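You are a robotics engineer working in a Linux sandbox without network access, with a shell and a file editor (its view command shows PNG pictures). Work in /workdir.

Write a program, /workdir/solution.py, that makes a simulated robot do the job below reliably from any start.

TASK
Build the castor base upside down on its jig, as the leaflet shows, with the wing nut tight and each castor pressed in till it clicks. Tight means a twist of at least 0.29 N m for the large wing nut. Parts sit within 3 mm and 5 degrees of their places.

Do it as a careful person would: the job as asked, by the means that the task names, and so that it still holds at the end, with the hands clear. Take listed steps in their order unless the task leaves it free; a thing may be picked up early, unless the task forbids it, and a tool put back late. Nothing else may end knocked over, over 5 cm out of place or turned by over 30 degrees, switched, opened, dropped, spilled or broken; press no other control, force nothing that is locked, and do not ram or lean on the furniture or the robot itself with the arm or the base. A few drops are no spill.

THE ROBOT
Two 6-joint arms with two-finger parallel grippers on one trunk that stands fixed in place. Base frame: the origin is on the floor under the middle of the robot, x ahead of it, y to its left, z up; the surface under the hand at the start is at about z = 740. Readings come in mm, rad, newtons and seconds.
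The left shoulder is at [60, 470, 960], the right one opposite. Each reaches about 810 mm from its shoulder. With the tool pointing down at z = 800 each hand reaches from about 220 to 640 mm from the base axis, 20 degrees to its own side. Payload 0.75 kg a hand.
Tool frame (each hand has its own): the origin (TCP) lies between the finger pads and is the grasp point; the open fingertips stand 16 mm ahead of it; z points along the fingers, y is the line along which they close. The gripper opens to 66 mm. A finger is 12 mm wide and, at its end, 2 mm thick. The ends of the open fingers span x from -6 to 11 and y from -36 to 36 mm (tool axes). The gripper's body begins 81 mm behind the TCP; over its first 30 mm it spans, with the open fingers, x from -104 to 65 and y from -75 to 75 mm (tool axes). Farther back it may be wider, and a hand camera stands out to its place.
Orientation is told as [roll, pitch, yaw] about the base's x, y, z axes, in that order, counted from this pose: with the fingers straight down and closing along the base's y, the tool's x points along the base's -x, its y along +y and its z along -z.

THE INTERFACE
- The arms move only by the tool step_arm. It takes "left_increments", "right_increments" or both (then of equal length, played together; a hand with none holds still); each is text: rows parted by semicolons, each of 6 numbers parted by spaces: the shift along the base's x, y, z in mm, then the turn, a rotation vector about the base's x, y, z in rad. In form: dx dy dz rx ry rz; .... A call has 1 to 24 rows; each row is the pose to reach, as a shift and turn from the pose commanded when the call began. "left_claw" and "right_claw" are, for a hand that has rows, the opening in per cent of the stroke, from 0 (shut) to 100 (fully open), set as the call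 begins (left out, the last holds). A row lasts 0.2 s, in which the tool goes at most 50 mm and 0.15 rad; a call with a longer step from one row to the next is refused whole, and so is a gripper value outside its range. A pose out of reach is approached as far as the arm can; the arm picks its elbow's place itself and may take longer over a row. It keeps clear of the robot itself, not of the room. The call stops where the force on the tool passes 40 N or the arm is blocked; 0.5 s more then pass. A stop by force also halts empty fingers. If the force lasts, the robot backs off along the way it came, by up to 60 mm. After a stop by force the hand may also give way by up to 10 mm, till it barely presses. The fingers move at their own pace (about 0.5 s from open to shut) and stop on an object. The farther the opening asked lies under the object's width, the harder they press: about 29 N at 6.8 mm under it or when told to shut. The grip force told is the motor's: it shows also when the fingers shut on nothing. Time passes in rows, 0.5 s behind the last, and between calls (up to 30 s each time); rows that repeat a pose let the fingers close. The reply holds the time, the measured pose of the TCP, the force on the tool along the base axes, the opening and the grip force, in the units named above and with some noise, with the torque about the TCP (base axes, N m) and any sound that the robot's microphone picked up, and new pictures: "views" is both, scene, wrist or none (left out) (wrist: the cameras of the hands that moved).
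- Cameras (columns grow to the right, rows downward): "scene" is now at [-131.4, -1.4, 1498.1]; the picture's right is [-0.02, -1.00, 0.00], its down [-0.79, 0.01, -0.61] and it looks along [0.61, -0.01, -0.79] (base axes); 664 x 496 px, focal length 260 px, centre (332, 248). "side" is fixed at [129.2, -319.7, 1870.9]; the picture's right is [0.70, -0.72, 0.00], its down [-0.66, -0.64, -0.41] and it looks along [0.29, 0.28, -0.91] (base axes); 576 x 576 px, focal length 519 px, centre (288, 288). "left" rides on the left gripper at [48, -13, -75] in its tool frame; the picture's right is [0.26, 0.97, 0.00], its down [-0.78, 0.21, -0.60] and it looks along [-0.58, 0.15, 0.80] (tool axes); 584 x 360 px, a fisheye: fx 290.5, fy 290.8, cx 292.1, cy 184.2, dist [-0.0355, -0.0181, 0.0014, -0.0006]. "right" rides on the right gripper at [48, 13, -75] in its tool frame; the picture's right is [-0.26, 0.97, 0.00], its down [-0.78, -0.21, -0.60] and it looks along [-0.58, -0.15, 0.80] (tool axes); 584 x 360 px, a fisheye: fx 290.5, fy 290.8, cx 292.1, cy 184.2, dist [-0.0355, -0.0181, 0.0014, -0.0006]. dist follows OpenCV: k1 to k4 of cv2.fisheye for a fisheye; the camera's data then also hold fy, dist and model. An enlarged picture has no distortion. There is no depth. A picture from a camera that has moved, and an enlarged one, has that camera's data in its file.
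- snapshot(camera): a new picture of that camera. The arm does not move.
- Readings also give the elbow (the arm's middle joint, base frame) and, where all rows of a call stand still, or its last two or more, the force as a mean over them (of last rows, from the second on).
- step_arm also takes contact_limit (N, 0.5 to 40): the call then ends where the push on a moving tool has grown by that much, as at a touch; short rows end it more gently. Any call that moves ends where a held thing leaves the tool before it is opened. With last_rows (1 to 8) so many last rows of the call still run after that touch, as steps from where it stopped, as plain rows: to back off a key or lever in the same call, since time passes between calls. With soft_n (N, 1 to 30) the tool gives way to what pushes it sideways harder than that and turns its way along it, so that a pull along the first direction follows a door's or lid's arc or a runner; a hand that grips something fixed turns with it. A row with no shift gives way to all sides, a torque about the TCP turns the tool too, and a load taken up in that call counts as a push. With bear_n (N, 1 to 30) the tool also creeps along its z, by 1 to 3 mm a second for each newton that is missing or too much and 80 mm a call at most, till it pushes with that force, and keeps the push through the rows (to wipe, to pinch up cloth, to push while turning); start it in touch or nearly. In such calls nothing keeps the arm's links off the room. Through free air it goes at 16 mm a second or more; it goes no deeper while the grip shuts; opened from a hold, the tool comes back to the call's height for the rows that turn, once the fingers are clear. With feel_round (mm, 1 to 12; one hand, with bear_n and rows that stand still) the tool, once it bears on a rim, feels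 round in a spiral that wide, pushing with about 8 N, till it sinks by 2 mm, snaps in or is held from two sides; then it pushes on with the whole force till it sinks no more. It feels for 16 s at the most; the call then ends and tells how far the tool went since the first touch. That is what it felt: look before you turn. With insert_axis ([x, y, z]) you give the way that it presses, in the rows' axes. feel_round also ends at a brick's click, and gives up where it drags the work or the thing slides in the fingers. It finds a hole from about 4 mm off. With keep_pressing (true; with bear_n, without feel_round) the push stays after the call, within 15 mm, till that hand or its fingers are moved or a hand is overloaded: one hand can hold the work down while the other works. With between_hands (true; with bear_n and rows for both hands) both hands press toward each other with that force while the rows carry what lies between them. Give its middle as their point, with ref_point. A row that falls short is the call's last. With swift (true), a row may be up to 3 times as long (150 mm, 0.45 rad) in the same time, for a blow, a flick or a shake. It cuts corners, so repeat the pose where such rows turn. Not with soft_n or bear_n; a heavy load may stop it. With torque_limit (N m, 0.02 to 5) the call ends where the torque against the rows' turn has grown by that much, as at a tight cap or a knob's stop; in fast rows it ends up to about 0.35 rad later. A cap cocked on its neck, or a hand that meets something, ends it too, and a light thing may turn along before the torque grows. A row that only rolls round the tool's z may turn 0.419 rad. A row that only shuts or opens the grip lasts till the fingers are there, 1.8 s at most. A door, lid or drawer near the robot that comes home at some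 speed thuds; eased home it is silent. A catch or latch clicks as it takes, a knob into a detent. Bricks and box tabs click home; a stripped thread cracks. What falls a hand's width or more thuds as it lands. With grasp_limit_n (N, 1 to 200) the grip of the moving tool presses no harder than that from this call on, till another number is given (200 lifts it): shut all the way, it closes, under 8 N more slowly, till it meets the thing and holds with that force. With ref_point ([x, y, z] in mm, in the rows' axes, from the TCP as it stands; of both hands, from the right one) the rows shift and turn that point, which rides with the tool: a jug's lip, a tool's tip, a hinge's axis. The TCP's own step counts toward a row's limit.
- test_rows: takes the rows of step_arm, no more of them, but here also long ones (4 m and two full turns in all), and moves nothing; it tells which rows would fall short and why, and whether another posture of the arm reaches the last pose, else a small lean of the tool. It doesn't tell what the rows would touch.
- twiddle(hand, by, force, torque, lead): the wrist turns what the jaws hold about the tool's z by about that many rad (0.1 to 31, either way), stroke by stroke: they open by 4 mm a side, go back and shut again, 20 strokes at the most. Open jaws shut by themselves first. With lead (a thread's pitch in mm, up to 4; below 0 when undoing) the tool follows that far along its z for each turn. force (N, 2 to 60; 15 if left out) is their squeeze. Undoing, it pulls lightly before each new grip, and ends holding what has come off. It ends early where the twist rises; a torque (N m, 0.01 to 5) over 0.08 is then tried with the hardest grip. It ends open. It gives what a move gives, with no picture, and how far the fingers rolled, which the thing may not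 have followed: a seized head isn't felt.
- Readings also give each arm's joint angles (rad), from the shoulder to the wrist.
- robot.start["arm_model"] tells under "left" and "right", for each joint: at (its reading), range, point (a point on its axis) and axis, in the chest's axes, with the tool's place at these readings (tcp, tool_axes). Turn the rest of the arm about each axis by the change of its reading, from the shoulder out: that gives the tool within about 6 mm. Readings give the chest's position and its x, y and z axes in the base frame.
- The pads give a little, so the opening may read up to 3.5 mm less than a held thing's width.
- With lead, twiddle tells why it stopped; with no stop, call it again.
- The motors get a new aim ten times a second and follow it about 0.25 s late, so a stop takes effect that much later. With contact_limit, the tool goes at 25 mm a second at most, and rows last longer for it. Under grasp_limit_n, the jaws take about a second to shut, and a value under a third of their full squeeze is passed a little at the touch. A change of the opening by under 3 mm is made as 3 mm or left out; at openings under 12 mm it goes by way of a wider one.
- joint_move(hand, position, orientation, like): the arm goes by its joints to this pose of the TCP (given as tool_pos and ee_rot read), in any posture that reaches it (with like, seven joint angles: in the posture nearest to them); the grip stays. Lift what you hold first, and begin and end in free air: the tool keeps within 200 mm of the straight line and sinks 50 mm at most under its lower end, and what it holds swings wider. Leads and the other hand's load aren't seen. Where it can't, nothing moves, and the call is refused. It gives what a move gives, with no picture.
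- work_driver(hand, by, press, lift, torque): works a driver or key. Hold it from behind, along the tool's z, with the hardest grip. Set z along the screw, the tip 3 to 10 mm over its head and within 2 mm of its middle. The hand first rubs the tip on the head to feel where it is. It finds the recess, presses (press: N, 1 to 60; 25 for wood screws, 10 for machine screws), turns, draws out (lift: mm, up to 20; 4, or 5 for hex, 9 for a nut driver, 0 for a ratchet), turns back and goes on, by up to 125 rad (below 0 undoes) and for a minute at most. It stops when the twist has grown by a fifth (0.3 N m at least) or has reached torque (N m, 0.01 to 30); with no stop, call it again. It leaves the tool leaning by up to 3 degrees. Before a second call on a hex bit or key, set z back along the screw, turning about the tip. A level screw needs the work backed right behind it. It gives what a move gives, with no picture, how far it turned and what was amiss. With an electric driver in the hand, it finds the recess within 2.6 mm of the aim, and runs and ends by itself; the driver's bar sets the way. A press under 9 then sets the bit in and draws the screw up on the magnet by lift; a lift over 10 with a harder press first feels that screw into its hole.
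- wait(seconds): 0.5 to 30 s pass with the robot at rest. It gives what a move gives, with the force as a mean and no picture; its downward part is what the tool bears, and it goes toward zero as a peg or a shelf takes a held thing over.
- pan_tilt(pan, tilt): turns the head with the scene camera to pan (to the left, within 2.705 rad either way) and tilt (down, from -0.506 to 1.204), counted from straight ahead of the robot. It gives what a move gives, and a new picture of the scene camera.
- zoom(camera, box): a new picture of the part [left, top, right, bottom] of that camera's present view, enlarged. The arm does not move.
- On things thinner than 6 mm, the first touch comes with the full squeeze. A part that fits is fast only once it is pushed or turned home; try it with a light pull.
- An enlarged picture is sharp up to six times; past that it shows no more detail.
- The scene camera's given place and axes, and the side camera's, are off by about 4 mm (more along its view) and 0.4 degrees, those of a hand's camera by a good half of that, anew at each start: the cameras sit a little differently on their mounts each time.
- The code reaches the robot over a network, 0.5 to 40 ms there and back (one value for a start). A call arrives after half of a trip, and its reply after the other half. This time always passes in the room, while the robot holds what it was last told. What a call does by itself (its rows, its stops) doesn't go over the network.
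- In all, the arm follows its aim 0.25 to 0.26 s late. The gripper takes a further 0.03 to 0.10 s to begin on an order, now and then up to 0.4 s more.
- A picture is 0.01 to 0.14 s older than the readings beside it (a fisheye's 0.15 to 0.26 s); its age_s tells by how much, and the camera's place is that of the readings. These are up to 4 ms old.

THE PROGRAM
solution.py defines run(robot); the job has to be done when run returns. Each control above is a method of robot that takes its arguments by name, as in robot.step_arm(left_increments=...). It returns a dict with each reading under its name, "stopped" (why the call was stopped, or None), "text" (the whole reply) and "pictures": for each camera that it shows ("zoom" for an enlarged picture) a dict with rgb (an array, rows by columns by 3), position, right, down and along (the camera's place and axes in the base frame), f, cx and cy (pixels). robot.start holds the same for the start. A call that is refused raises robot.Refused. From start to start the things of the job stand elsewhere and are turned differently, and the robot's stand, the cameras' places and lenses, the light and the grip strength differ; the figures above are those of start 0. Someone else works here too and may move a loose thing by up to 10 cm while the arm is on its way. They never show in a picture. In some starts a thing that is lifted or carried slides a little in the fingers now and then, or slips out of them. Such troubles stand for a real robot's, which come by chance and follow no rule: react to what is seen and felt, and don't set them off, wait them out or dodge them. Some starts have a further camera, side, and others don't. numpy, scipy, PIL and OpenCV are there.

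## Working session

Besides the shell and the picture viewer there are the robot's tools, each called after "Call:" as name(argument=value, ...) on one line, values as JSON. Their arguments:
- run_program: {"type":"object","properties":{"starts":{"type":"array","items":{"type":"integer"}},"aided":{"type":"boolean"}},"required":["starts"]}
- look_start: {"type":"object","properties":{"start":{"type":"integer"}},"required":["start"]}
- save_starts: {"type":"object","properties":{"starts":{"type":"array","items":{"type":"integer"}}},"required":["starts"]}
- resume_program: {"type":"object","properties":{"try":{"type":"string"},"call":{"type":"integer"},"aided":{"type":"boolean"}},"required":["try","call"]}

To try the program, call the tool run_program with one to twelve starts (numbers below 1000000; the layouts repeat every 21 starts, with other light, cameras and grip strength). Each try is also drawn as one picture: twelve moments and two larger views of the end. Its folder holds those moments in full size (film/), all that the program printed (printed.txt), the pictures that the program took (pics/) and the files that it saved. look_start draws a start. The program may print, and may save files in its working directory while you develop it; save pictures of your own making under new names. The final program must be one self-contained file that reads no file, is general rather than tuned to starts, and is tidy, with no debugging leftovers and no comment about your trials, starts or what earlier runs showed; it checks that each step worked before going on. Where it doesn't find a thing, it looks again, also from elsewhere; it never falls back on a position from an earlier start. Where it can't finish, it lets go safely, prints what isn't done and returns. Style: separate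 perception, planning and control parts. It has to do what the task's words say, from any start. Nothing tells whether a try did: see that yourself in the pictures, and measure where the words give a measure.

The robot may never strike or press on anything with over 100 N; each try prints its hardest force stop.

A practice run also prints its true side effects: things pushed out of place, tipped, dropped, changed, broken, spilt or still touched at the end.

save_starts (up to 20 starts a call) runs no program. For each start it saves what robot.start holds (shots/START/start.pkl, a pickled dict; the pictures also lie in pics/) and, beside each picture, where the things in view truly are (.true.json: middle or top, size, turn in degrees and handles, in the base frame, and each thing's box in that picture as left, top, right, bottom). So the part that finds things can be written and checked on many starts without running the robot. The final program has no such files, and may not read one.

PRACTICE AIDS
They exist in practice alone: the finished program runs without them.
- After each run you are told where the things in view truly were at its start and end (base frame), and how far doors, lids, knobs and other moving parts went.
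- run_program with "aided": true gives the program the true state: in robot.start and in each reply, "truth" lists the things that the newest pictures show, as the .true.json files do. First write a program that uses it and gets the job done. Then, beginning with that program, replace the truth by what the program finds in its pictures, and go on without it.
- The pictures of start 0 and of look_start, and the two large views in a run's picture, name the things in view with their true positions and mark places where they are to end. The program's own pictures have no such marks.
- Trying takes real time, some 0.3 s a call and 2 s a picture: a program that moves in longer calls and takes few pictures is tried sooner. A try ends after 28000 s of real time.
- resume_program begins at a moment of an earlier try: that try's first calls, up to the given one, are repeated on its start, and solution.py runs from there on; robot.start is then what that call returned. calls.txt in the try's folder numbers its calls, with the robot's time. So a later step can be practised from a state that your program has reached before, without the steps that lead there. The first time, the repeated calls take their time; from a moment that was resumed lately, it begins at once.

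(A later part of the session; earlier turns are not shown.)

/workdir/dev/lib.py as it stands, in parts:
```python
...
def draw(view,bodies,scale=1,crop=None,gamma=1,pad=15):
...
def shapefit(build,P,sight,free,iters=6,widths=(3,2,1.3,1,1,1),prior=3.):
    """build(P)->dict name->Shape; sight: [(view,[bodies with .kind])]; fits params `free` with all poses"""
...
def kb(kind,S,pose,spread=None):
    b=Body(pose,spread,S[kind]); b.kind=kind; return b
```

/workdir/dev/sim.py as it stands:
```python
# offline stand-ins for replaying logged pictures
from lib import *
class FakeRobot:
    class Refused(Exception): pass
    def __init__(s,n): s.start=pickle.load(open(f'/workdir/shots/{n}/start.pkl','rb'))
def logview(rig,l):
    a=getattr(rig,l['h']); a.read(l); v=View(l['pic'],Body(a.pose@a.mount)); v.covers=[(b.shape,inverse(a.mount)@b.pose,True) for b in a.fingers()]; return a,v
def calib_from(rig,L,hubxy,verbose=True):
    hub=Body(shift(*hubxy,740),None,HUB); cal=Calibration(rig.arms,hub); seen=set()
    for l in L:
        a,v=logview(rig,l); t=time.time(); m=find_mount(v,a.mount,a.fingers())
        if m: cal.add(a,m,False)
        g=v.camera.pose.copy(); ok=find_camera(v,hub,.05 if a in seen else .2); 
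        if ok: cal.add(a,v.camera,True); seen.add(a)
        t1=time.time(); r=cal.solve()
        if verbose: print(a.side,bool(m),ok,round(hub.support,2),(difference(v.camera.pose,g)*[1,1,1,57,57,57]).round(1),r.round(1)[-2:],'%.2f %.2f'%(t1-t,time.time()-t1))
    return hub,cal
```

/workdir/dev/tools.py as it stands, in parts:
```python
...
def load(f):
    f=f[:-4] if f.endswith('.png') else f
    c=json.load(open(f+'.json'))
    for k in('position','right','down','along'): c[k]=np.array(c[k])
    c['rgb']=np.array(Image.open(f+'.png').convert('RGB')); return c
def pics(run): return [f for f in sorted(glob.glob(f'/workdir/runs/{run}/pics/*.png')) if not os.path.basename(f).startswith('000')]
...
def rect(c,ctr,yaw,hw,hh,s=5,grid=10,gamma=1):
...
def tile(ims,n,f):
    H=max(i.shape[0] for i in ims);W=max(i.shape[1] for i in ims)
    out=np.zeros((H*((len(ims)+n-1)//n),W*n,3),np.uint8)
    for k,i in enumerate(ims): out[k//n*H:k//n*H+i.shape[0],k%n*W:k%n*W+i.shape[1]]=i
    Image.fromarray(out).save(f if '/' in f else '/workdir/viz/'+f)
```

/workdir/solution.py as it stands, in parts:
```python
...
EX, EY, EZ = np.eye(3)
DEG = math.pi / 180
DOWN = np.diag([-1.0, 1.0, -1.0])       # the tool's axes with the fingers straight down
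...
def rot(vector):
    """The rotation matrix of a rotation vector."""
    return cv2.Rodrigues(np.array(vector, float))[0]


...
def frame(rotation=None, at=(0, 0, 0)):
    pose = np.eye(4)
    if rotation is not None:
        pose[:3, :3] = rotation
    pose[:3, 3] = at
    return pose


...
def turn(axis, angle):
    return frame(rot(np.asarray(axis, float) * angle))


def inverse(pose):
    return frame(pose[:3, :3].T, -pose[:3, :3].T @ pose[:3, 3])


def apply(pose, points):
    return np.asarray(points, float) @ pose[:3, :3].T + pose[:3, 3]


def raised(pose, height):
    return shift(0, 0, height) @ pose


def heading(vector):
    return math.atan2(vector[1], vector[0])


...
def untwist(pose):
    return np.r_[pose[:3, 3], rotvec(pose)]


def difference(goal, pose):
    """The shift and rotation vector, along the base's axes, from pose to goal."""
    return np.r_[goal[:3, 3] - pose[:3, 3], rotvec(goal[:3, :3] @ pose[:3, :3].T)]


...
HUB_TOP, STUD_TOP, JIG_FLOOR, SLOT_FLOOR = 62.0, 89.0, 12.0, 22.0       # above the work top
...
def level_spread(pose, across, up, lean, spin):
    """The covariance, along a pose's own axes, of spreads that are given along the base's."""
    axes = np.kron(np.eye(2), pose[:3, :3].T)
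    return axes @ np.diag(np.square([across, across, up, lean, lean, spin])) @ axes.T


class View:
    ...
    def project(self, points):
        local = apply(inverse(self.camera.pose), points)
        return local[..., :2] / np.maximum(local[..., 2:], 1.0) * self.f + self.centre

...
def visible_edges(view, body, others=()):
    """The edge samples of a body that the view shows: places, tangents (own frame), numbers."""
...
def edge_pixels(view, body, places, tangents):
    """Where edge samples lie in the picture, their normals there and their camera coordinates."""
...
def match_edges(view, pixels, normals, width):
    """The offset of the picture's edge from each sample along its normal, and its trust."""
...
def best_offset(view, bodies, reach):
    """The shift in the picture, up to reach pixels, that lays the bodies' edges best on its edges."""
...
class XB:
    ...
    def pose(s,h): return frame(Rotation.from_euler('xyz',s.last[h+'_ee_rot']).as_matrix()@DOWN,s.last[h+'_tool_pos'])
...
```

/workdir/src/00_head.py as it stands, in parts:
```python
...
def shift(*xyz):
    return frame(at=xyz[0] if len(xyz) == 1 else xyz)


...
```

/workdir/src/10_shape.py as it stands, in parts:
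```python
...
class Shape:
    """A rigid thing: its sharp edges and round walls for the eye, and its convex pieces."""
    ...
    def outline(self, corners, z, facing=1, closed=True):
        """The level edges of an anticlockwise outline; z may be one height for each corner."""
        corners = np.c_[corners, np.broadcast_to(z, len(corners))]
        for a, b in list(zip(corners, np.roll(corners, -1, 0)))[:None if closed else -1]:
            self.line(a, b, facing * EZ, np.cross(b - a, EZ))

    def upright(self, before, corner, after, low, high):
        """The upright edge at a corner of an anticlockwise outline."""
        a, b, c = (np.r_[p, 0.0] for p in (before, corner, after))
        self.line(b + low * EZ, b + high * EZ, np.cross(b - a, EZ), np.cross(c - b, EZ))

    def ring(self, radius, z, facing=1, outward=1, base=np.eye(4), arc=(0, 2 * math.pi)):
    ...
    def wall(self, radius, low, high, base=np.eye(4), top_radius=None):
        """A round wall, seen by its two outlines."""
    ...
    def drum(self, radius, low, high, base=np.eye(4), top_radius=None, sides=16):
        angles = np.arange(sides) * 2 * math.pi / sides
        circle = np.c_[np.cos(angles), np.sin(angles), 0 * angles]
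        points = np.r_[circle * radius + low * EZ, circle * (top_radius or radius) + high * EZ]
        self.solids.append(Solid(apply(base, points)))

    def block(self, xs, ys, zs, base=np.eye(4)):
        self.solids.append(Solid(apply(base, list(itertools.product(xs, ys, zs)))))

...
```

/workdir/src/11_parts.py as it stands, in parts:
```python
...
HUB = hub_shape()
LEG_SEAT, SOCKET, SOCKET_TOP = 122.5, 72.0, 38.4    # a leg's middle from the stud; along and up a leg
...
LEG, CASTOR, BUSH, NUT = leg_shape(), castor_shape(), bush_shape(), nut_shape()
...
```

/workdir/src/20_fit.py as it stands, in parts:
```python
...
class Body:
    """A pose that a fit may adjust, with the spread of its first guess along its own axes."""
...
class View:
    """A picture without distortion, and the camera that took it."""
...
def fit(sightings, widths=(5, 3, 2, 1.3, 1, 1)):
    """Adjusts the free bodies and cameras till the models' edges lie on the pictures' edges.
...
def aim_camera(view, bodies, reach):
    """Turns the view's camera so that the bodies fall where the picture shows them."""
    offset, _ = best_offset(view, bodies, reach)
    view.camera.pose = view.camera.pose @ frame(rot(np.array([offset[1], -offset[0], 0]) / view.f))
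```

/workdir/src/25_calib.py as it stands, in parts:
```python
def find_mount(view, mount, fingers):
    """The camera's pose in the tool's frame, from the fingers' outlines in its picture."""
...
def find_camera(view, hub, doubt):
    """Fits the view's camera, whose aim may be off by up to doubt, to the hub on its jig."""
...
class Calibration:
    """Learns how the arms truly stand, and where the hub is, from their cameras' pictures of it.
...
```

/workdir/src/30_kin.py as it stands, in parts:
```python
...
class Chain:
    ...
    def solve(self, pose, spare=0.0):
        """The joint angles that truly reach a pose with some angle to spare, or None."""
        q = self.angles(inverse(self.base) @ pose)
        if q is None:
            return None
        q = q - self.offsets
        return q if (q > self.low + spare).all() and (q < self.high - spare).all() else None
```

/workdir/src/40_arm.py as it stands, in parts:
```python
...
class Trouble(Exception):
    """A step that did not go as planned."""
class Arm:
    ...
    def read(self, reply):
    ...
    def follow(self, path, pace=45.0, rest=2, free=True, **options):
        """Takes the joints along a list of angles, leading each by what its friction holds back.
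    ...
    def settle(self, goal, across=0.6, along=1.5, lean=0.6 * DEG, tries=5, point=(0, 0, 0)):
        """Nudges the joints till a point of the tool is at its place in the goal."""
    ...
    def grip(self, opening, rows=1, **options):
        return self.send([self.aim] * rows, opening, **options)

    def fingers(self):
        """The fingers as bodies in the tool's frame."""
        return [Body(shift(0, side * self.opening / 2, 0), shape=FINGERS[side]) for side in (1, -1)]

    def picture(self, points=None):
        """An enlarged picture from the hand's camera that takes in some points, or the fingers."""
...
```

View /workdir/viz/a.png

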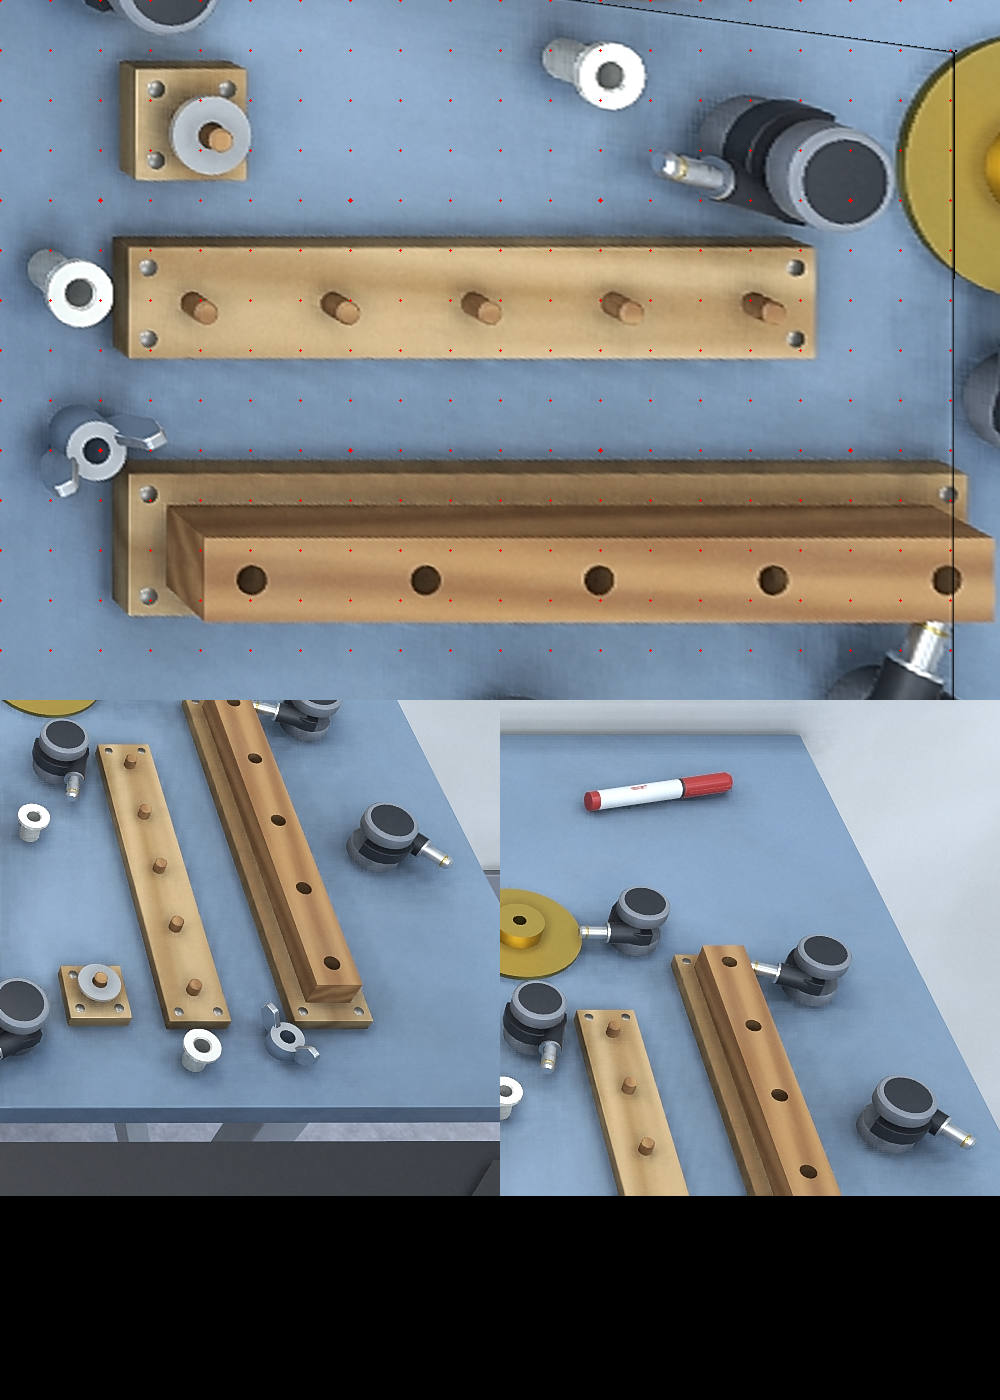

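```bash
cd /workdir/dev; cat > m_rack2.py <<'EOF'
from sim import *
P=dict(x0=-194.8,x1=77,y0=-359,y1=-315,h=10,px=-171,pd=56,pr=4.5,ph=21,X0=-194.8,X1=137,Y0=-460,Y1=-404,H=10,A0=-180,A1=122,B0=-448,B1=-416,T=38,hx=-161,hd=66,hr=5.7)
def box(s,xs,ys,zs):
    o=np.array([(xs[1],ys[1]),(xs[0],ys[1]),(xs[0],ys[0]),(xs[1],ys[0])]); s.outline(o,zs[1]); s.outline(o,zs[0],-1); s.block(xs,ys,zs)
    for k in range(4): s.upright(o[k-1],o[k],o[(k+1)%4],*zs)
def build(P):
    globals().update({'_'+k:v for k,v in P.items()}); s=Shape(3.)
    box(s,(_x0,_x1),(_y0,_y1),(0,_h)); box(s,(_X0,_X1),(_Y0,_Y1),(0,_H)); box(s,(_A0,_A1),(_B0,_B1),(_H,_T))
    s.step=1.5
    for k in range(5):
        b=shift(_px+k*_pd,(_y0+_y1)/2,0); s.ring(_pr,_ph,base=b); s.wall(_pr,_h,_ph,b); s.drum(_pr,_h,_ph,b)
        s.ring(_hr,_T,outward=-1,base=shift(_hx+k*_hd,(_B0+_B1)/2,0))
    return {'r':s,'hub':HUB}
S=build(P); sight=[]; ims=[]
for k in (0,5,6,1):
    F=pics('003_start%d'%k); V=[View(load(f)) for f in F[1:]]
    tr=json.load(open(f'/workdir/shots/{k}/pics/000_scene.true.json'))['things']
    w=[t for t in tr if 'washer' in t['name']][0]['centre']; hub=Body(shift(w[0]+170,w[1]+265,740),None,HUB); hub.kind='hub'
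    cam=Body(V[0].told,[5,5,5,.01,.01,.01])
    for v in V: v.camera=cam
    aim_camera(V[0],[hub],8); fit([(v,[hub]) for v in V[:3]],(6,4,3,2,1.3,1))
    r=kb('r',S,hub.pose); sight+=[(V[1],[hub]),(V[2],[hub]),(V[5],[r]),(V[6],[r])]
shapefit(build,P,sight,list(P),iters=8,widths=(4,3,3,2,1.5,1.3,1,1),prior=2)
tile([draw(v,g,1,True) for v,g in sight[2::4]],4,'a.png')
ims=[]
for k in range(20):
    c=load(f'/workdir/shots/{k}/pics/000_scene.png'); tr=json.load(open(f'/workdir/shots/{k}/pics/000_scene.true.json'))['things']
    w=[t for t in tr if 'washer' in t['name']]
    if not w: continue
    w=w[0]['centre']; ims.append(rect(c,(w[0]+170+250,w[1]+265,740),-90,330,90,s=.7,grid=50))
tile(ims,3,'b.png')
EOF
python3 m_rack2.py
```

```text
rms 0.272 trust 0.8
{'x0': (-195.45, 0.12), 'x1': (75.26, 0.18), 'y0': (-358.06, 0.08), 'y1': (-314.26, 0.06), 'h': (11.48, 0.1), 'px': (-170.69, 0.13), 'pd': (55.22, 0.04), 'pr': (4.64, 0.03), 'ph': (21.39, 0.13), 'X0': (-195.3, 0.13), 'X1': (135.87, 0.26), 'Y0': (-459.69, 0.19), 'Y1': (-403.7, 0.08), 'H': (11.11, 0.08), 'A0': (-180.19, 0.14), 'A1': (121.45, 0.24), 'B0': (-448.14, 0.11), 'B1': (-415.93, 0.09), 'T': (35.08, 0.11), 'hx': (-161.96, 0.15), 'hd': (66.33, 0.04), 'hr': (5.58, 0.03)}
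```

View /workdir/viz/b.png

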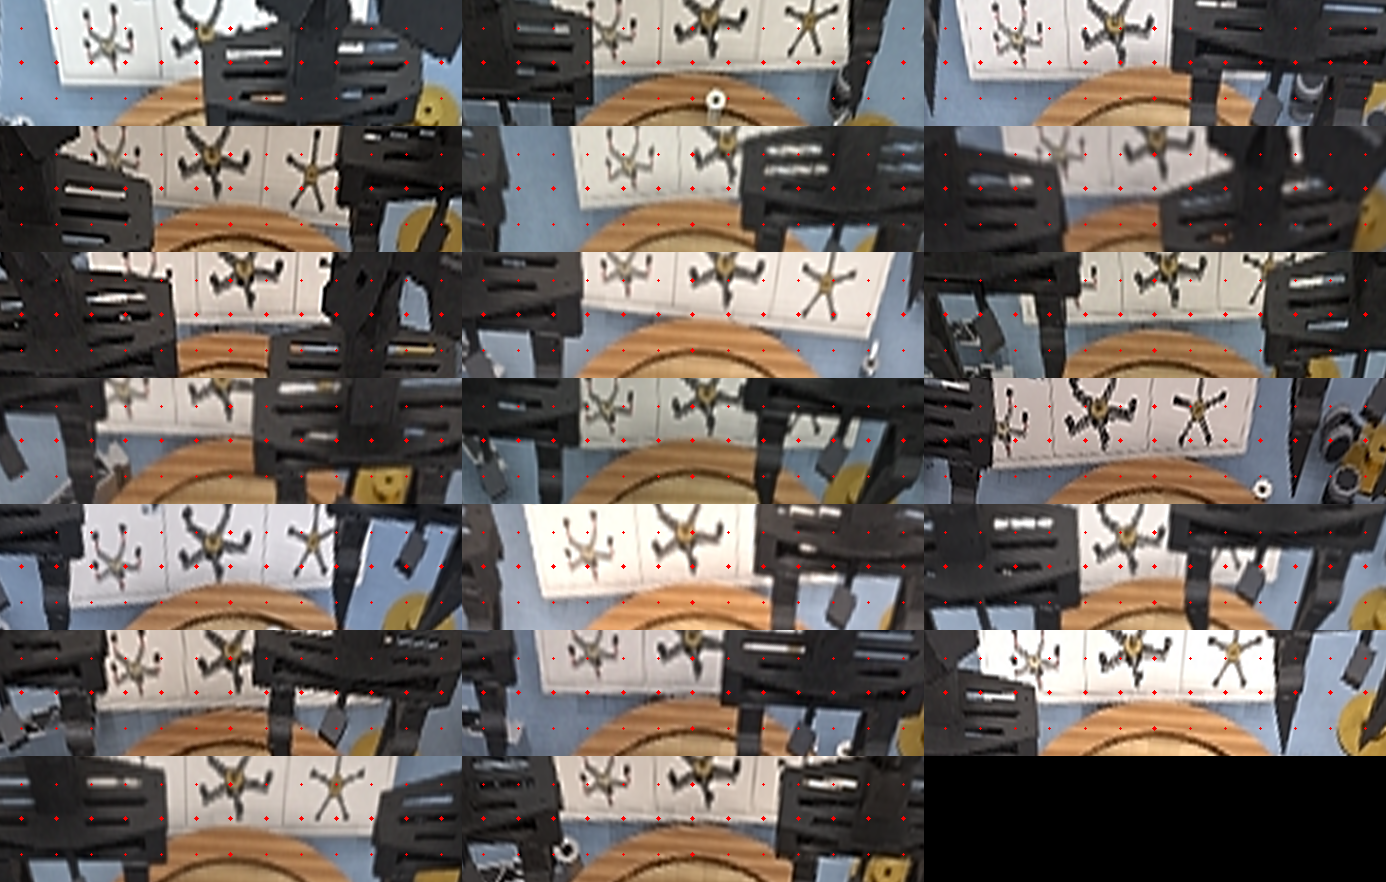

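```bash
cd /workdir
cat > dev/dbg.py <<'EOF'
import pickle,time,base64,zlib,traceback,os
np.set_printoptions(precision=2,suppress=True,linewidth=170)
U=np.array([1,1,1,57.3,57.3,57.3])
LOG=[]; NOTES=[]
class Proxy:
    def __init__(s,robot): s._r=robot; s.start=robot.start; s.Refused=robot.Refused; s.n=0; s.t=robot.start.get('t',0); Proxy.me=s
    def __getattr__(s,name):
        if name.startswith('_'): raise AttributeError(name)
        def call(**k):
            try: r=getattr(s._r,name)(**k)
            except s.Refused as e: LOG.append(dict(name=name,args=k,refused=str(e))); raise
            s.n+=1; s.t=r.get('t',s.t)
            keep={a:b for a,b in r.items() if a not in('pictures','arm_model')}
            keep['pictures']={c:{**p,'rgb':cv2.imencode('.png',np.ascontiguousarray(p['rgb']))[1].tobytes() if 0 else None} for c,p in r.get('pictures',{}).items()}
            LOG.append(dict(name=name,args=k,reply=keep,n=s.n)); return r
        return call
def note(*a):
    line='[%d %.0fs] '%(Proxy.me.n,Proxy.me.t)+' '.join(('%.2f'%x if isinstance(x,float) else str(x)) for x in a); NOTES.append(line)
    with open('notes.txt','a') as f: f.write(line+'\n')
def snap(name,view,bodies):
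    im=view.rgb.copy()
    for b in bodies:
        pl,tg,_=visible_edges(view,b,bodies)
        if not len(pl): continue
        px,n,_=edge_pixels(view,b,pl,tg); o,t=match_edges(view,px,n,1.)
        for p,tt in zip(px,t): cv2.circle(im,(int(round(p[0])),int(round(p[1]))),1,(0,255,0) if tt>.4 else (255,0,0),-1)
    cv2.imwrite('s%03d_%s.jpg'%(Proxy.me.n,name),im[...,::-1],[1,88])
def dump(): pickle.dump(LOG,open('log.pkl','wb'))
def run(robot):
    try: main(Proxy(robot))
    except Exception: print(traceback.format_exc()[-900:])
    finally: dump()
EOF
cat > dev/mk.sh <<'EOF'
#!/bin/bash
# experiment build: all finished src pieces + dbg + experiment
cd /workdir; cat $(ls src/*.py | grep -v '^src/9') dev/dbg.py "$@" > solution.py; python3 -m py_compile solution.py && echo built
EOF
cat > dev/h1.py <<'EOF'
def aimR(az,tilt,roll=0): return rot(EZ*az)@rot(-EY*tilt)@DOWN@rot(EZ*roll)
def go(arm,T,**k):
    q=arm.chain.solve(T)
    if q is None: raise Trouble('go: out of reach')
    ok=arm.follow([q],**k)
    if not ok: note('STOP go',arm.stopped)
    return ok
def park(arm): go(arm,frame(aimR(.3*np.sign(arm.chain.shoulder[1]),0),[330,550*np.sign(arm.chain.shoulder[1]),1080]),rest=0)
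def campose(arm,point,az,elev,dist,roll=0):
    R=aimR(az,math.pi/2-elev-22*DEG,roll); d=np.array([-math.sin(22*DEG),0,math.cos(22*DEG)])
    return frame(R,np.array(point,float)-R@(arm.mount[:3,3]+d*dist))
def calibrate(rig,hubxy):
    hub=Body(shift(*hubxy,740),None,HUB); cal=Calibration(rig.arms,hub)
    for arm in rig.arms: park(arm)
    for arm in rig.arms:
        az=heading(hub.pose[:3,3]-arm.chain.shoulder); first=True
        for daz,el,d,roll in((0,55,240,0),(.7,45,230,0),(-.7,45,230,0),(0,58,240,1.2),(0,58,240,-1.2)):
            T=campose(arm,hub.pose[:3,3]+50*EZ,az+daz,el*DEG,d,roll)
            if arm.chain.solve(T) is None: note('skip',daz,el,roll); continue
            go(arm,T); v=arm.picture(); m=find_mount(v,arm.mount,arm.fingers())
            if m: cal.add(arm,m,False)
            g=v.camera.pose.copy(); ok=find_camera(v,hub,.2 if first else .05)
            if ok: cal.add(arm,v.camera,True); first=False
            r=cal.solve(); note('cal',arm.side,bool(m),ok,hub.support,difference(v.camera.pose,g)*U,r[-2:])
        park(arm)
    note('hub',untwist(hub.pose)*U)
    return hub
def corners(body,pad=12):
    p=np.vstack([s.points for s in body.shape.solids]); return apply(body.pose,list(itertools.product(*zip(p.min(0)-pad,p.max(0)+pad))))
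def observe(view,shape,pose,spread,covers=(),reach=0,widths=(5,3,2,1.3,1,1)):
    b=Body(pose,spread,shape); old=view.covers; view.covers=old+[(s,p,False) for s,p in covers]
    if reach:
        c=view.camera.pose; d=apply(inverse(c),pose[:3,3])[2]; off,_=best_offset(view,[b],reach*view.f/d); b.pose=shift(c[:3,:2]@off*d/view.f)@b.pose
    fit([(view,[b])],widths); view.covers=old; return b
def headzoom(rig,scene,P,f):
    u,v=View(scene).project(np.array(P,float)); H,W=scene['rgb'].shape[:2]; k=min(6,f/scene['f'])
    return View(rig.call('zoom',camera='scene',box=[u-W/2/k,v-H/2/k,u+W/2/k,v+H/2/k])['pictures']['zoom'])
def state(rig,**more):
    return dict(arms=[dict(off=a.chain.offsets,base=a.chain.base,mount=a.mount,aim=a.aim,doubt=a.doubt) for a in rig.arms],start=rig.robot.start,**more)
def save_state(rig,name,**more):
    s=state(rig,**more); s['start']={k:v for k,v in s['start'].items() if k!='truth'}; s['start']['pictures']={c:{**p,'rgb':np.broadcast_to(np.uint8(0),np.shape(p['rgb']))} for c,p in s['start']['pictures'].items()}
    pickle.dump(s,open('st_%s_%d.pkl'%(name,Proxy.me.n),'wb')); note('state',name)
def load_state(robot,f):
    s=pickle.load(open(f,'rb')); now=robot.start; robot.start=s['start']; rig=Rig(robot)
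    for a,d in zip(rig.arms,s['arms']): a.chain.offsets,a.chain.base,a.mount,a.aim,a.doubt=d['off'],d['base'],d['mount'],d['aim'],d['doubt']; a.read(now)
    return rig,s
EOF
cat > dev/e_1.py <<'EOF'
def main(robot):
    rig=Rig(robot); hub=calibrate(rig,(500,15)); L,R=rig.arms
    R.grip(66); L.grip(66); save_state(rig,'cal',hub=hub.pose)
    # leg
    leg=frame(rot(EZ*5*DEG),[405-3.6,237+3.3,740]); G=frame(np.c_[EX,-EY,-EZ],[-45,0,24])
    go(L,raised(leg@G,130),opening=58); L.line(raised(leg@G,60)); v=L.picture(corners(Body(leg,None,LEG)))
    b=observe(v,LEG,leg,level_spread(leg,4,1.5,.005,.05),reach=8); snap('leg',v,[b]); note('leg',b.support,b.seen,difference(b.pose,leg)*U); leg=b.pose
    L.line(raised(leg@G,32)); note('miss',difference(raised(leg@G,32),L.pose)*U); L.settle(raised(leg@G,32),1,2,1*DEG); note('miss',difference(raised(leg@G,32),L.pose)*U)
    L.line(leg@G,pace=15); note('miss',difference(leg@G,L.pose)*U,L.force)
    L.grip(0,4); note('grip',L.opening,L.squeeze,difference(leg@G,L.pose)*U); held=inverse(L.pose)@leg
    L.line(raised(L.pose,90)); note('lift',L.opening,L.force)
    v=L.picture(); b=observe(v,LEG,L.pose@held,[2,1,2,.02,.08,.02],reach=3); snap('held',v,[b]); note('held',b.support,b.seen,untwist(inverse(held)@inverse(L.pose)@b.pose)*U,np.sqrt(np.diag(b.covariance))*U); held=inverse(L.pose)@b.pose
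    seat=turn(EZ,144*DEG)@shift(LEG_SEAT,0,SLOT_FLOOR); H=hub.pose
    go(L,raised(H@seat@inverse(held),85)); L.line(raised(H@seat@inverse(held),50)); save_state(rig,'hover',hub=H,held=held)
    def look(tag):
        nonlocal H,held
        v=L.picture(); b=observe(v,LEG,L.pose@held,[.7,.4,.7,.01,.02,.01],covers=[(HUB,H)],widths=(3,2,1.3,1,1)); h=observe(v,HUB,H,level_spread(H,2,2,.008,.02),covers=[(LEG,b.pose)],reach=3); snap(tag,v,[b,h])
        note(tag,b.support,h.support,'slip',untwist(inverse(held)@inverse(L.pose)@b.pose)*U,'hub',difference(h.pose,H)*U); held=inverse(L.pose)@b.pose; H=h.pose
        note('  head in slot',untwist(shift(82,0,0)@inverse(H@seat)@b.pose@shift(-82,0,0))*U,L.force,L.torque)
    look('hover'); pt=apply(held,[-82,0,0])
    L.settle(raised(H@seat@inverse(held),45),.4,1.5,.5*DEG,point=pt); look('near')
    for z in(36,28,15,0,-5):
        L.line(raised(H@seat@inverse(held),z),pace=6,free=False); note('down',z,L.stopped,difference(raised(H@seat@inverse(held),z),L.pose)*U); look('z%d'%z)
    L.grip(50,3); L.line(raised(L.pose,60)); v=L.picture(); b=observe(v,LEG,H@seat,[2,2,4,.02,.04,.02],covers=[(HUB,H)]); h=observe(v,HUB,H,level_spread(H,2,2,.008,.02),covers=[(LEG,b.pose)],reach=3); snap('end',v,[b,h])
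    note('  head in slot',untwist(shift(82,0,0)@inverse(h.pose@seat)@b.pose@shift(-82,0,0))*U); park(L); save_state(rig,'leg1',hub=h.pose)
    scene=rig.call('pan_tilt',pan=0,tilt=.7)['pictures']['scene']
    for tilt,roll in((0,0),(0,1.57),(1.0,1.57),(0,-.8)):
        go(R,frame(aimR(0.,tilt,roll),[430+100*tilt,-60,1000+50*tilt])); headzoom(rig,scene,R.pose[:3,3]-R.pose[:3,2]*90,1150)
EOF
dev/mk.sh dev/h1.py dev/e_1.py
```

```text
built
```

Call:
run_program(starts=[0])

```text
start 0: the program ran to its end; ended at 99 s after 65 calls; force stops 0; side effects: none; picture: runs/009_start0/film.png
truly, at the start (base frame, mm): stool leg middle [405.0, 237.0, 760.0], turned 5.0 degrees; castor bush middle [279.0, -311.0, 752.0], turned 180.0 degrees; stool leg middle [338.0, 379.0, 760.0], turned -111.0 degrees; castor bush middle [358.0, -165.0, 752.0], turned -89.0 degrees; stool leg middle [452.0, 390.0, 760.0], turned 89.0 degrees; castor bush middle [290.0, -134.0, 750.0], turned -36.0 degrees; stool leg middle [514.0, 373.0, 760.0], turned 90.0 degrees; castor bush middle [597.0, -15.0, 764.0], turned 129.0 degrees; stool leg middle [646.0, 360.0, 760.0], turned -109.0 degrees; castor bush middle [484.0, -227.0, 752.0], turned 160.0 degrees; clamp disc middle [670.0, -269.0, 748.0], turned -97.0 degrees; clamp washer middle [330.0, -250.0, 763.0], turned -90.0 degrees; stool castor middle [293.0, -167.0, 761.0], turned 28.0 degrees; stool castor middle [663.0, -341.0, 761.0], turned -1.0 degrees; stool castor middle [448.0, -515.0, 761.0], turned 132.0 degrees; stool castor middle [536.0, -255.0, 761.0], turned 74.0 degrees
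truly, at the end (base frame, mm): stool leg middle [401.0, 86.0, 782.0], turned 144.0 degrees; castor bush middle [279.0, -311.0, 752.0], turned 180.0 degrees; stool leg middle [338.0, 379.0, 760.0], turned -111.0 degrees; castor bush middle [358.0, -165.0, 752.0], turned -89.0 degrees; stool leg middle [452.0, 390.0, 760.0], turned 89.0 degrees; castor bush middle [290.0, -134.0, 750.0], turned -36.0 degrees; stool leg middle [514.0, 373.0, 760.0], turned 90.0 degrees; castor bush middle [597.0, -15.0, 764.0], turned 129.0 degrees; stool leg middle [646.0, 360.0, 760.0], turned -109.0 degrees; castor bush middle [484.0, -227.0, 752.0], turned 160.0 degrees; clamp disc middle [670.0, -269.0, 748.0], turned -97.0 degrees; clamp washer middle [330.0, -250.0, 763.0], turned -90.0 degrees; stool castor middle [293.0, -167.0, 761.0], turned 28.0 degrees; stool castor middle [663.0, -341.0, 761.0], turned -1.0 degrees; stool castor middle [448.0, -515.0, 761.0], turned 132.0 degrees; stool castor middle [536.0, -255.0, 761.0], turned 74.0 degrees
```

```bash
cd /workdir/runs/009_start0; cat notes.txt printed.txt; ls; cd /workdir; cat > dev/t.py <<'EOF'
#!/usr/bin/env python3
# tile pictures: t.py cols size files...
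import sys; sys.path.insert(0,'/workdir/dev')
from tools import *
n,s=int(sys.argv[1]),int(sys.argv[2]); ims=[]
for f in sys.argv[3:]:
    i=np.array(Image.open(f).convert('RGB')); i=cv2.resize(i,None,fx=s/max(i.shape),fy=s/max(i.shape),interpolation=cv2.INTER_AREA)
    cv2.putText(i,os.path.basename(f)[:-4][:22],(3,13),0,.45,(255,255,0),1); ims.append(i)
tile(ims,n,'a.png')
EOF
chmod +x dev/t.py; dev/t.py 3 450 runs/009_start0/s*_{leg,held,hover,z28,z-5,end}.jpg
```

```text
[4 9s] cal left True True 0.80 [ 6.18  1.82  0.17  2.3  -0.14 -1.63] [0.37 0.04]
[6 12s] cal left True True 0.79 [ 0.26  0.35 -0.21  0.04  0.1  -0.25] [0.31 0.5 ]
[8 15s] cal left True True 0.80 [ 1.01  0.46  0.04  0.03  0.01 -0.18] [0.28 0.67]
[10 17s] cal left True True 0.80 [-0.26  0.13  0.2   0.01  0.01  0.04] [0.28 0.47]
[12 22s] cal left True True 0.80 [ 0.31 -0.06 -0.05 -0.07 -0.02  0.03] [0.26 0.61]
[15 30s] cal right True True 0.82 [-3.27  6.21 -0.67 -0.82 -2.08  2.74] [0.31 0.03]
[17 32s] cal right True True 0.81 [-0.1  -0.41 -0.33  0.04 -0.17 -0.25] [0.53 0.84]
[19 36s] cal right True True 0.80 [ 0.24 -0.24  0.24 -0.03  0.21 -0.04] [0.36 0.88]
[21 38s] cal right True True 0.80 [ 0.67 -0.07  0.12 -0.04  0.09 -0.07] [0.27 1.01]
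[21 38s] skip 0 58 -1.20
[22 42s] hub [496.57  18.   740.    -0.    -0.     0.48]
[24 44s] state cal
[28 51s] leg 0.82 250 [-0.05 -1.02  0.76 -0.02  0.09  0.92]
[29 53s] miss [-0.05  0.61 -1.09  0.   -0.19  0.3 ]
[29 53s] miss [-0.05  0.61 -1.09  0.   -0.19  0.3 ]
[30 54s] miss [ 1.01 -0.11  0.96 -0.12  0.08 -0.22] [ 0.7 -0.3  1.9]
[31 56s] grip 33.90 29.00 [ 0.73 -0.39  1.36 -0.05  0.02  0.01]
[32 57s] lift 33.90 [ 0.   0.7 -5. ]
[33 57s] held 0.82 241 [ 0.23  0.18 -0.52 -0.22  0.17 -0.37] [0.14 0.23 0.14 0.41 0.17 0.07]
[35 63s] state hover
[36 63s] hover 0.80 0.68 slip [ 0.09  0.05  0.    0.09 -0.05 -0.02] hub [ 0.03  0.01 -0.06  0.04  0.05 -0.08]
[36 63s]   head in slot [ 1.44 -0.43 46.12  0.04 -0.56 -0.08] [ 0.6 -2.1  0.4] [ 0.07  0.03 -0.01]
[42 67s] near 0.80 0.68 slip [-0.01  0.01 -0.04  0.02  0.07  0.01] hub [-0.96  2.79 -0.1   0.51  0.15 -0.  ]
[42 67s]   head in slot [-0.1   0.05 44.57  0.22  0.03 -0.09] [-0.6  0.3 -2.6] [-0.1  -0.09  0.04]
[43 68s] down 36 False [-0.84  0.42 -3.74  0.37  0.57 -0.38]
[44 68s] z36 0.80 0.72 slip [-0.26  0.13 -0.9  -0.08  1.11  0.2 ] hub [ 1.02 -2.89  0.58 -0.59 -0.23  0.25]
[44 68s]   head in slot [ 0.82 -2.34 40.65 -0.46  1.26  0.33] [ 0.6 -1.1  6. ] [ 0.02 -0.06 -0.03]
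[45 70s] down 28 False [ 1.39 -0.81 -2.67  0.21  0.13 -0.12]
[46 70s] z28 0.79 0.66 slip [-0.08  0.03 -0.23  0.02  0.28 -0.  ] hub [-0.14  0.35 -0.03  0.07  0.01 -0.32]
[46 70s]   head in slot [ 1.11  0.54 30.99  0.16  0.55  0.43] [-5.5  5.6 -1.1] [-0.08 -0.14 -0.02]
[47 72s] down 15 False [ 0.15  1.26 -4.87  0.38  0.53 -0.12]
[48 72s] z15 0.80 0.64 slip [-0.01 -0.01 -0.03 -0.03  0.01  0.03] hub [ 0.29 -0.61  0.2   0.04  0.17  0.03]
[48 72s]   head in slot [-0.17  0.69 19.95 -0.1   0.82  0.12] [-3.9  3.1  3.3] [0.06 0.07 0.06]
[49 74s] down 0 False [ 0.62  0.29 -1.96  0.33  0.49 -0.3 ]
[50 74s] z0 0.81 0.55 slip [ 0.01  0.03 -0.03  0.05  0.11 -0.02] hub [ 0.06  0.28  0.16  0.01 -0.07  0.3 ]
[50 74s]   head in slot [-0.03  0.49  2.33  0.08  0.65 -0.02] [-4.8  4.8 -0.7] [0.06 0.05 0.02]
[51 75s] down -5 False [ 0.13  0.43 -4.76  0.2   0.23  0.  ]
[52 75s] z-5 0.82 0.54 slip [-0.04  0.01 -0.1  -0.    0.12  0.02] hub [ 0.23 -0.1  -0.05 -0.02 -0.05  0.31]
[52 75s]   head in slot [-0.08  0.25  0.1   0.04  0.37 -0.3 ] [-7.4  7.8  2.1] [-0.1  -0.19  0.03]
[55 78s]   head in slot [-0.2   0.38  0.64  0.11  0.53 -0.28]
[56 82s] state leg1
calls.txt
film
film.png
log.pkl
notes.txt
pics
printed.txt
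s028_leg.jpg
s033_held.jpg
s036_hover.jpg
s042_near.jpg
s044_z36.jpg
s046_z28.jpg
s048_z15.jpg
s050_z0.jpg
s052_z-5.jpg
s055_end.jpg
solution.py
st_cal_24.pkl
st_hover_35.pkl
st_leg1_56.pkl
```

View /workdir/viz/a.png

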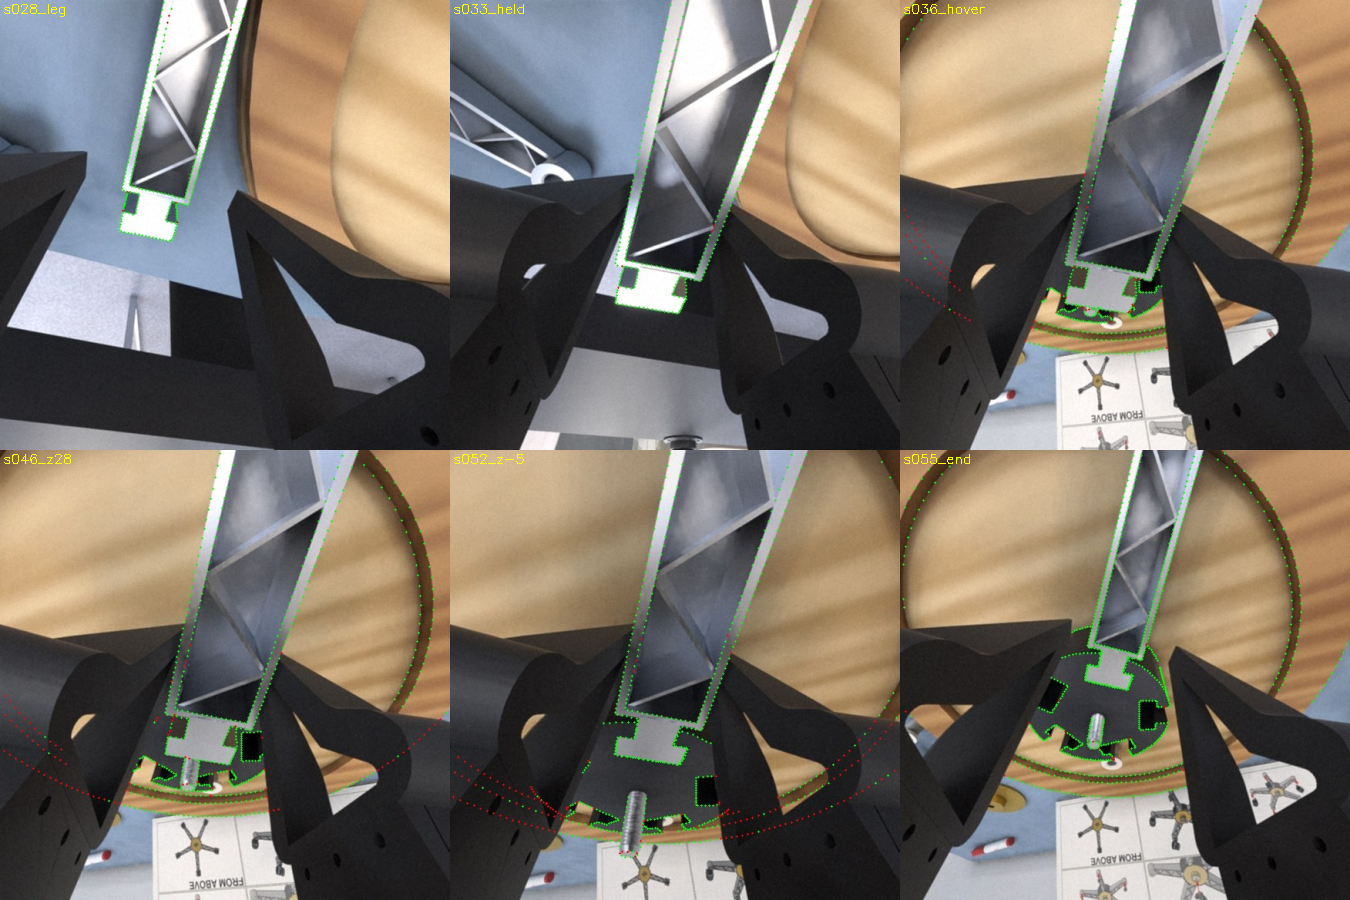

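```bash
cd /workdir; cat >> dev/sim.py <<'EOF'
exec(open('/workdir/dev/h1.py').read())
U=np.array([1,1,1,57.3,57.3,57.3])
def runlog(run): return [l for l in pickle.load(open(f'/workdir/runs/{run}/log.pkl','rb')) if 'reply' in l]
def rig_at(run,st,n):
    """rig with the state file st and the readings as of call n"""
    L=runlog(run); r=FakeRobot(0); r.start=[l['reply'] for l in L if l['n']<=n and 'left_tool_pos' in l['reply']][-1]
    return load_state(r,glob.glob(f'/workdir/runs/{st}' if '/' in st else f'/workdir/runs/{run}/st_{st}*')[0])
def pic_at(run,n,off=0): return load(glob.glob(f'/workdir/runs/{run}/pics/{n+off:03d}_zoom.png')[0])
def wire(view,shape,pose,im,col=(0,255,0),scale=1):
    for s in shape.solids:
        p=(view.project(apply(pose,s.points))+.5)*scale-.5; cv2.polylines(im,[cv2.convexHull(p.astype(np.float32)).round().astype(np.int32)],True,col,1)
EOF
cat > dev/m_grip.py <<'EOF'
from sim import *
run='009_start0'; print([os.path.basename(f) for f in pics(run)][-5:])
g=Shape()
g.block((-22,22),(-75,75),(-111,-81)); g.block((-104,-62),(-22,22),(-130,-95)); g.block((35,65),(0,26),(-111,-81))
ims=[]
for n in (59,61,63,65):
    rig,s=rig_at(run,'leg1',n); v=View(pic_at(run,n)); im=(255*(v.rgb/255.)**.55).astype(np.uint8); R=rig.right
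    wire(v,g,R.pose,im)
    for b in R.fingers(): wire(v,b.shape,R.pose@b.pose,im,(255,0,0))
    ims.append(im)
tile(ims,2,'a.png')
EOF
cd dev; python3 m_grip.py
```

```text
['070_scene.png', '072_zoom.png', '075_zoom.png', '077_zoom.png', '080_zoom.png']Traceback (most recent call last):
  File "/workdir/dev/m_grip.py", line 7, in <module>
    rig,s=rig_at(run,'leg1',n); v=View(pic_at(run,n)); im=(255*(v.rgb/255.)**.55).astype(np.uint8); R=rig.right
                                       ~~~~~~^^^^^^^
  File "/workdir/dev/sim.py", line 25, in pic_at
    def pic_at(run,n,off=0): return load(glob.glob(f'/workdir/runs/{run}/pics/{n+off:03d}_zoom.png')[0])
                                         ~~~~~~~~~~~~~~~~~~~~~~~~~~~~~~~~~~~~~~~~~~~~~~~~~~~~~~~~~~~^^^
IndexError: list index out of range
```

View /workdir/viz/a.png

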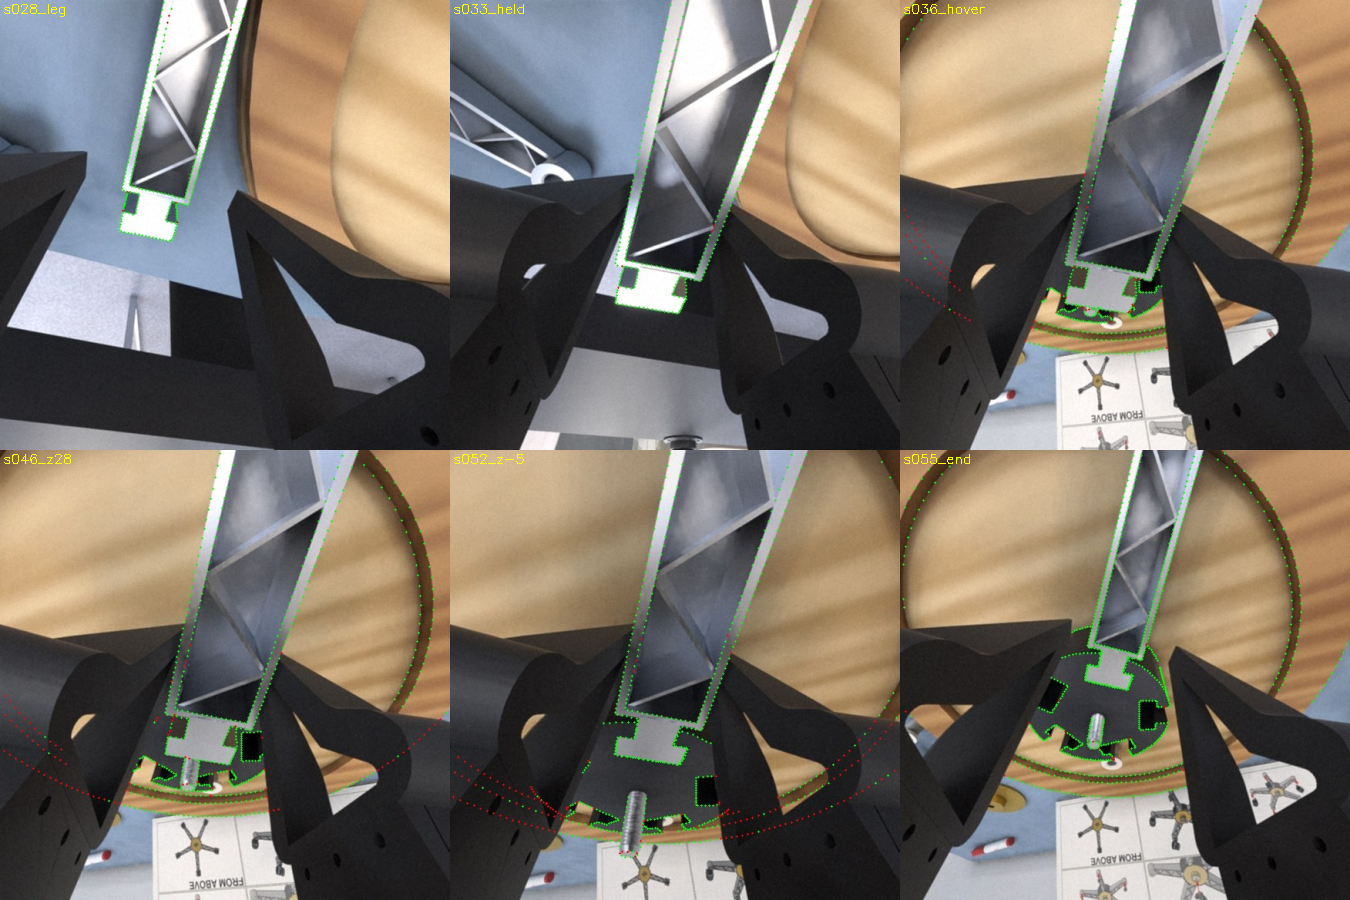

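```bash
cd /workdir; sed -n '1,8p;24,28p' runs/009_start0/calls.txt | cut -c1-150; tail -2 runs/009_start0/calls.txt | cut -c1-150; python3 - <<'EOF'
import re
s=open('/workdir/dev/sim.py').read()
s=s.replace("def pic_at(run,n,off=0): return load(glob.glob(f'/workdir/runs/{run}/pics/{n+off:03d}_zoom.png')[0])",
"""def pic_at(run,n):
    k=[l['n'] for l in runlog(run) if l['name']=='zoom']; F=sorted(glob.glob(f'/workdir/runs/{run}/pics/*_zoom.png'),key=lambda f:int(os.path.basename(f).split('_')[0]))[-len(k):]
    return load(F[k.index(n)])""")
open('/workdir/dev/sim.py','w').write(s)
EOF
cd dev; python3 m_grip.py
```

```text
1 2.2 s step_arm
2 5.5 s step_arm
3 9.4 s step_arm
4 9.5 s zoom
5 11.8 s step_arm
6 11.8 s zoom
7 15.1 s step_arm
8 15.2 s zoom
24 43.5 s step_arm
25 48.9 s step_arm
26 49.8 s step_arm
27 51.4 s step_arm
28 51.4 s zoom
64 98.5 s step_arm
65 98.5 s zoom
['070_scene.png', '072_zoom.png', '075_zoom.png', '077_zoom.png', '080_zoom.png']
```

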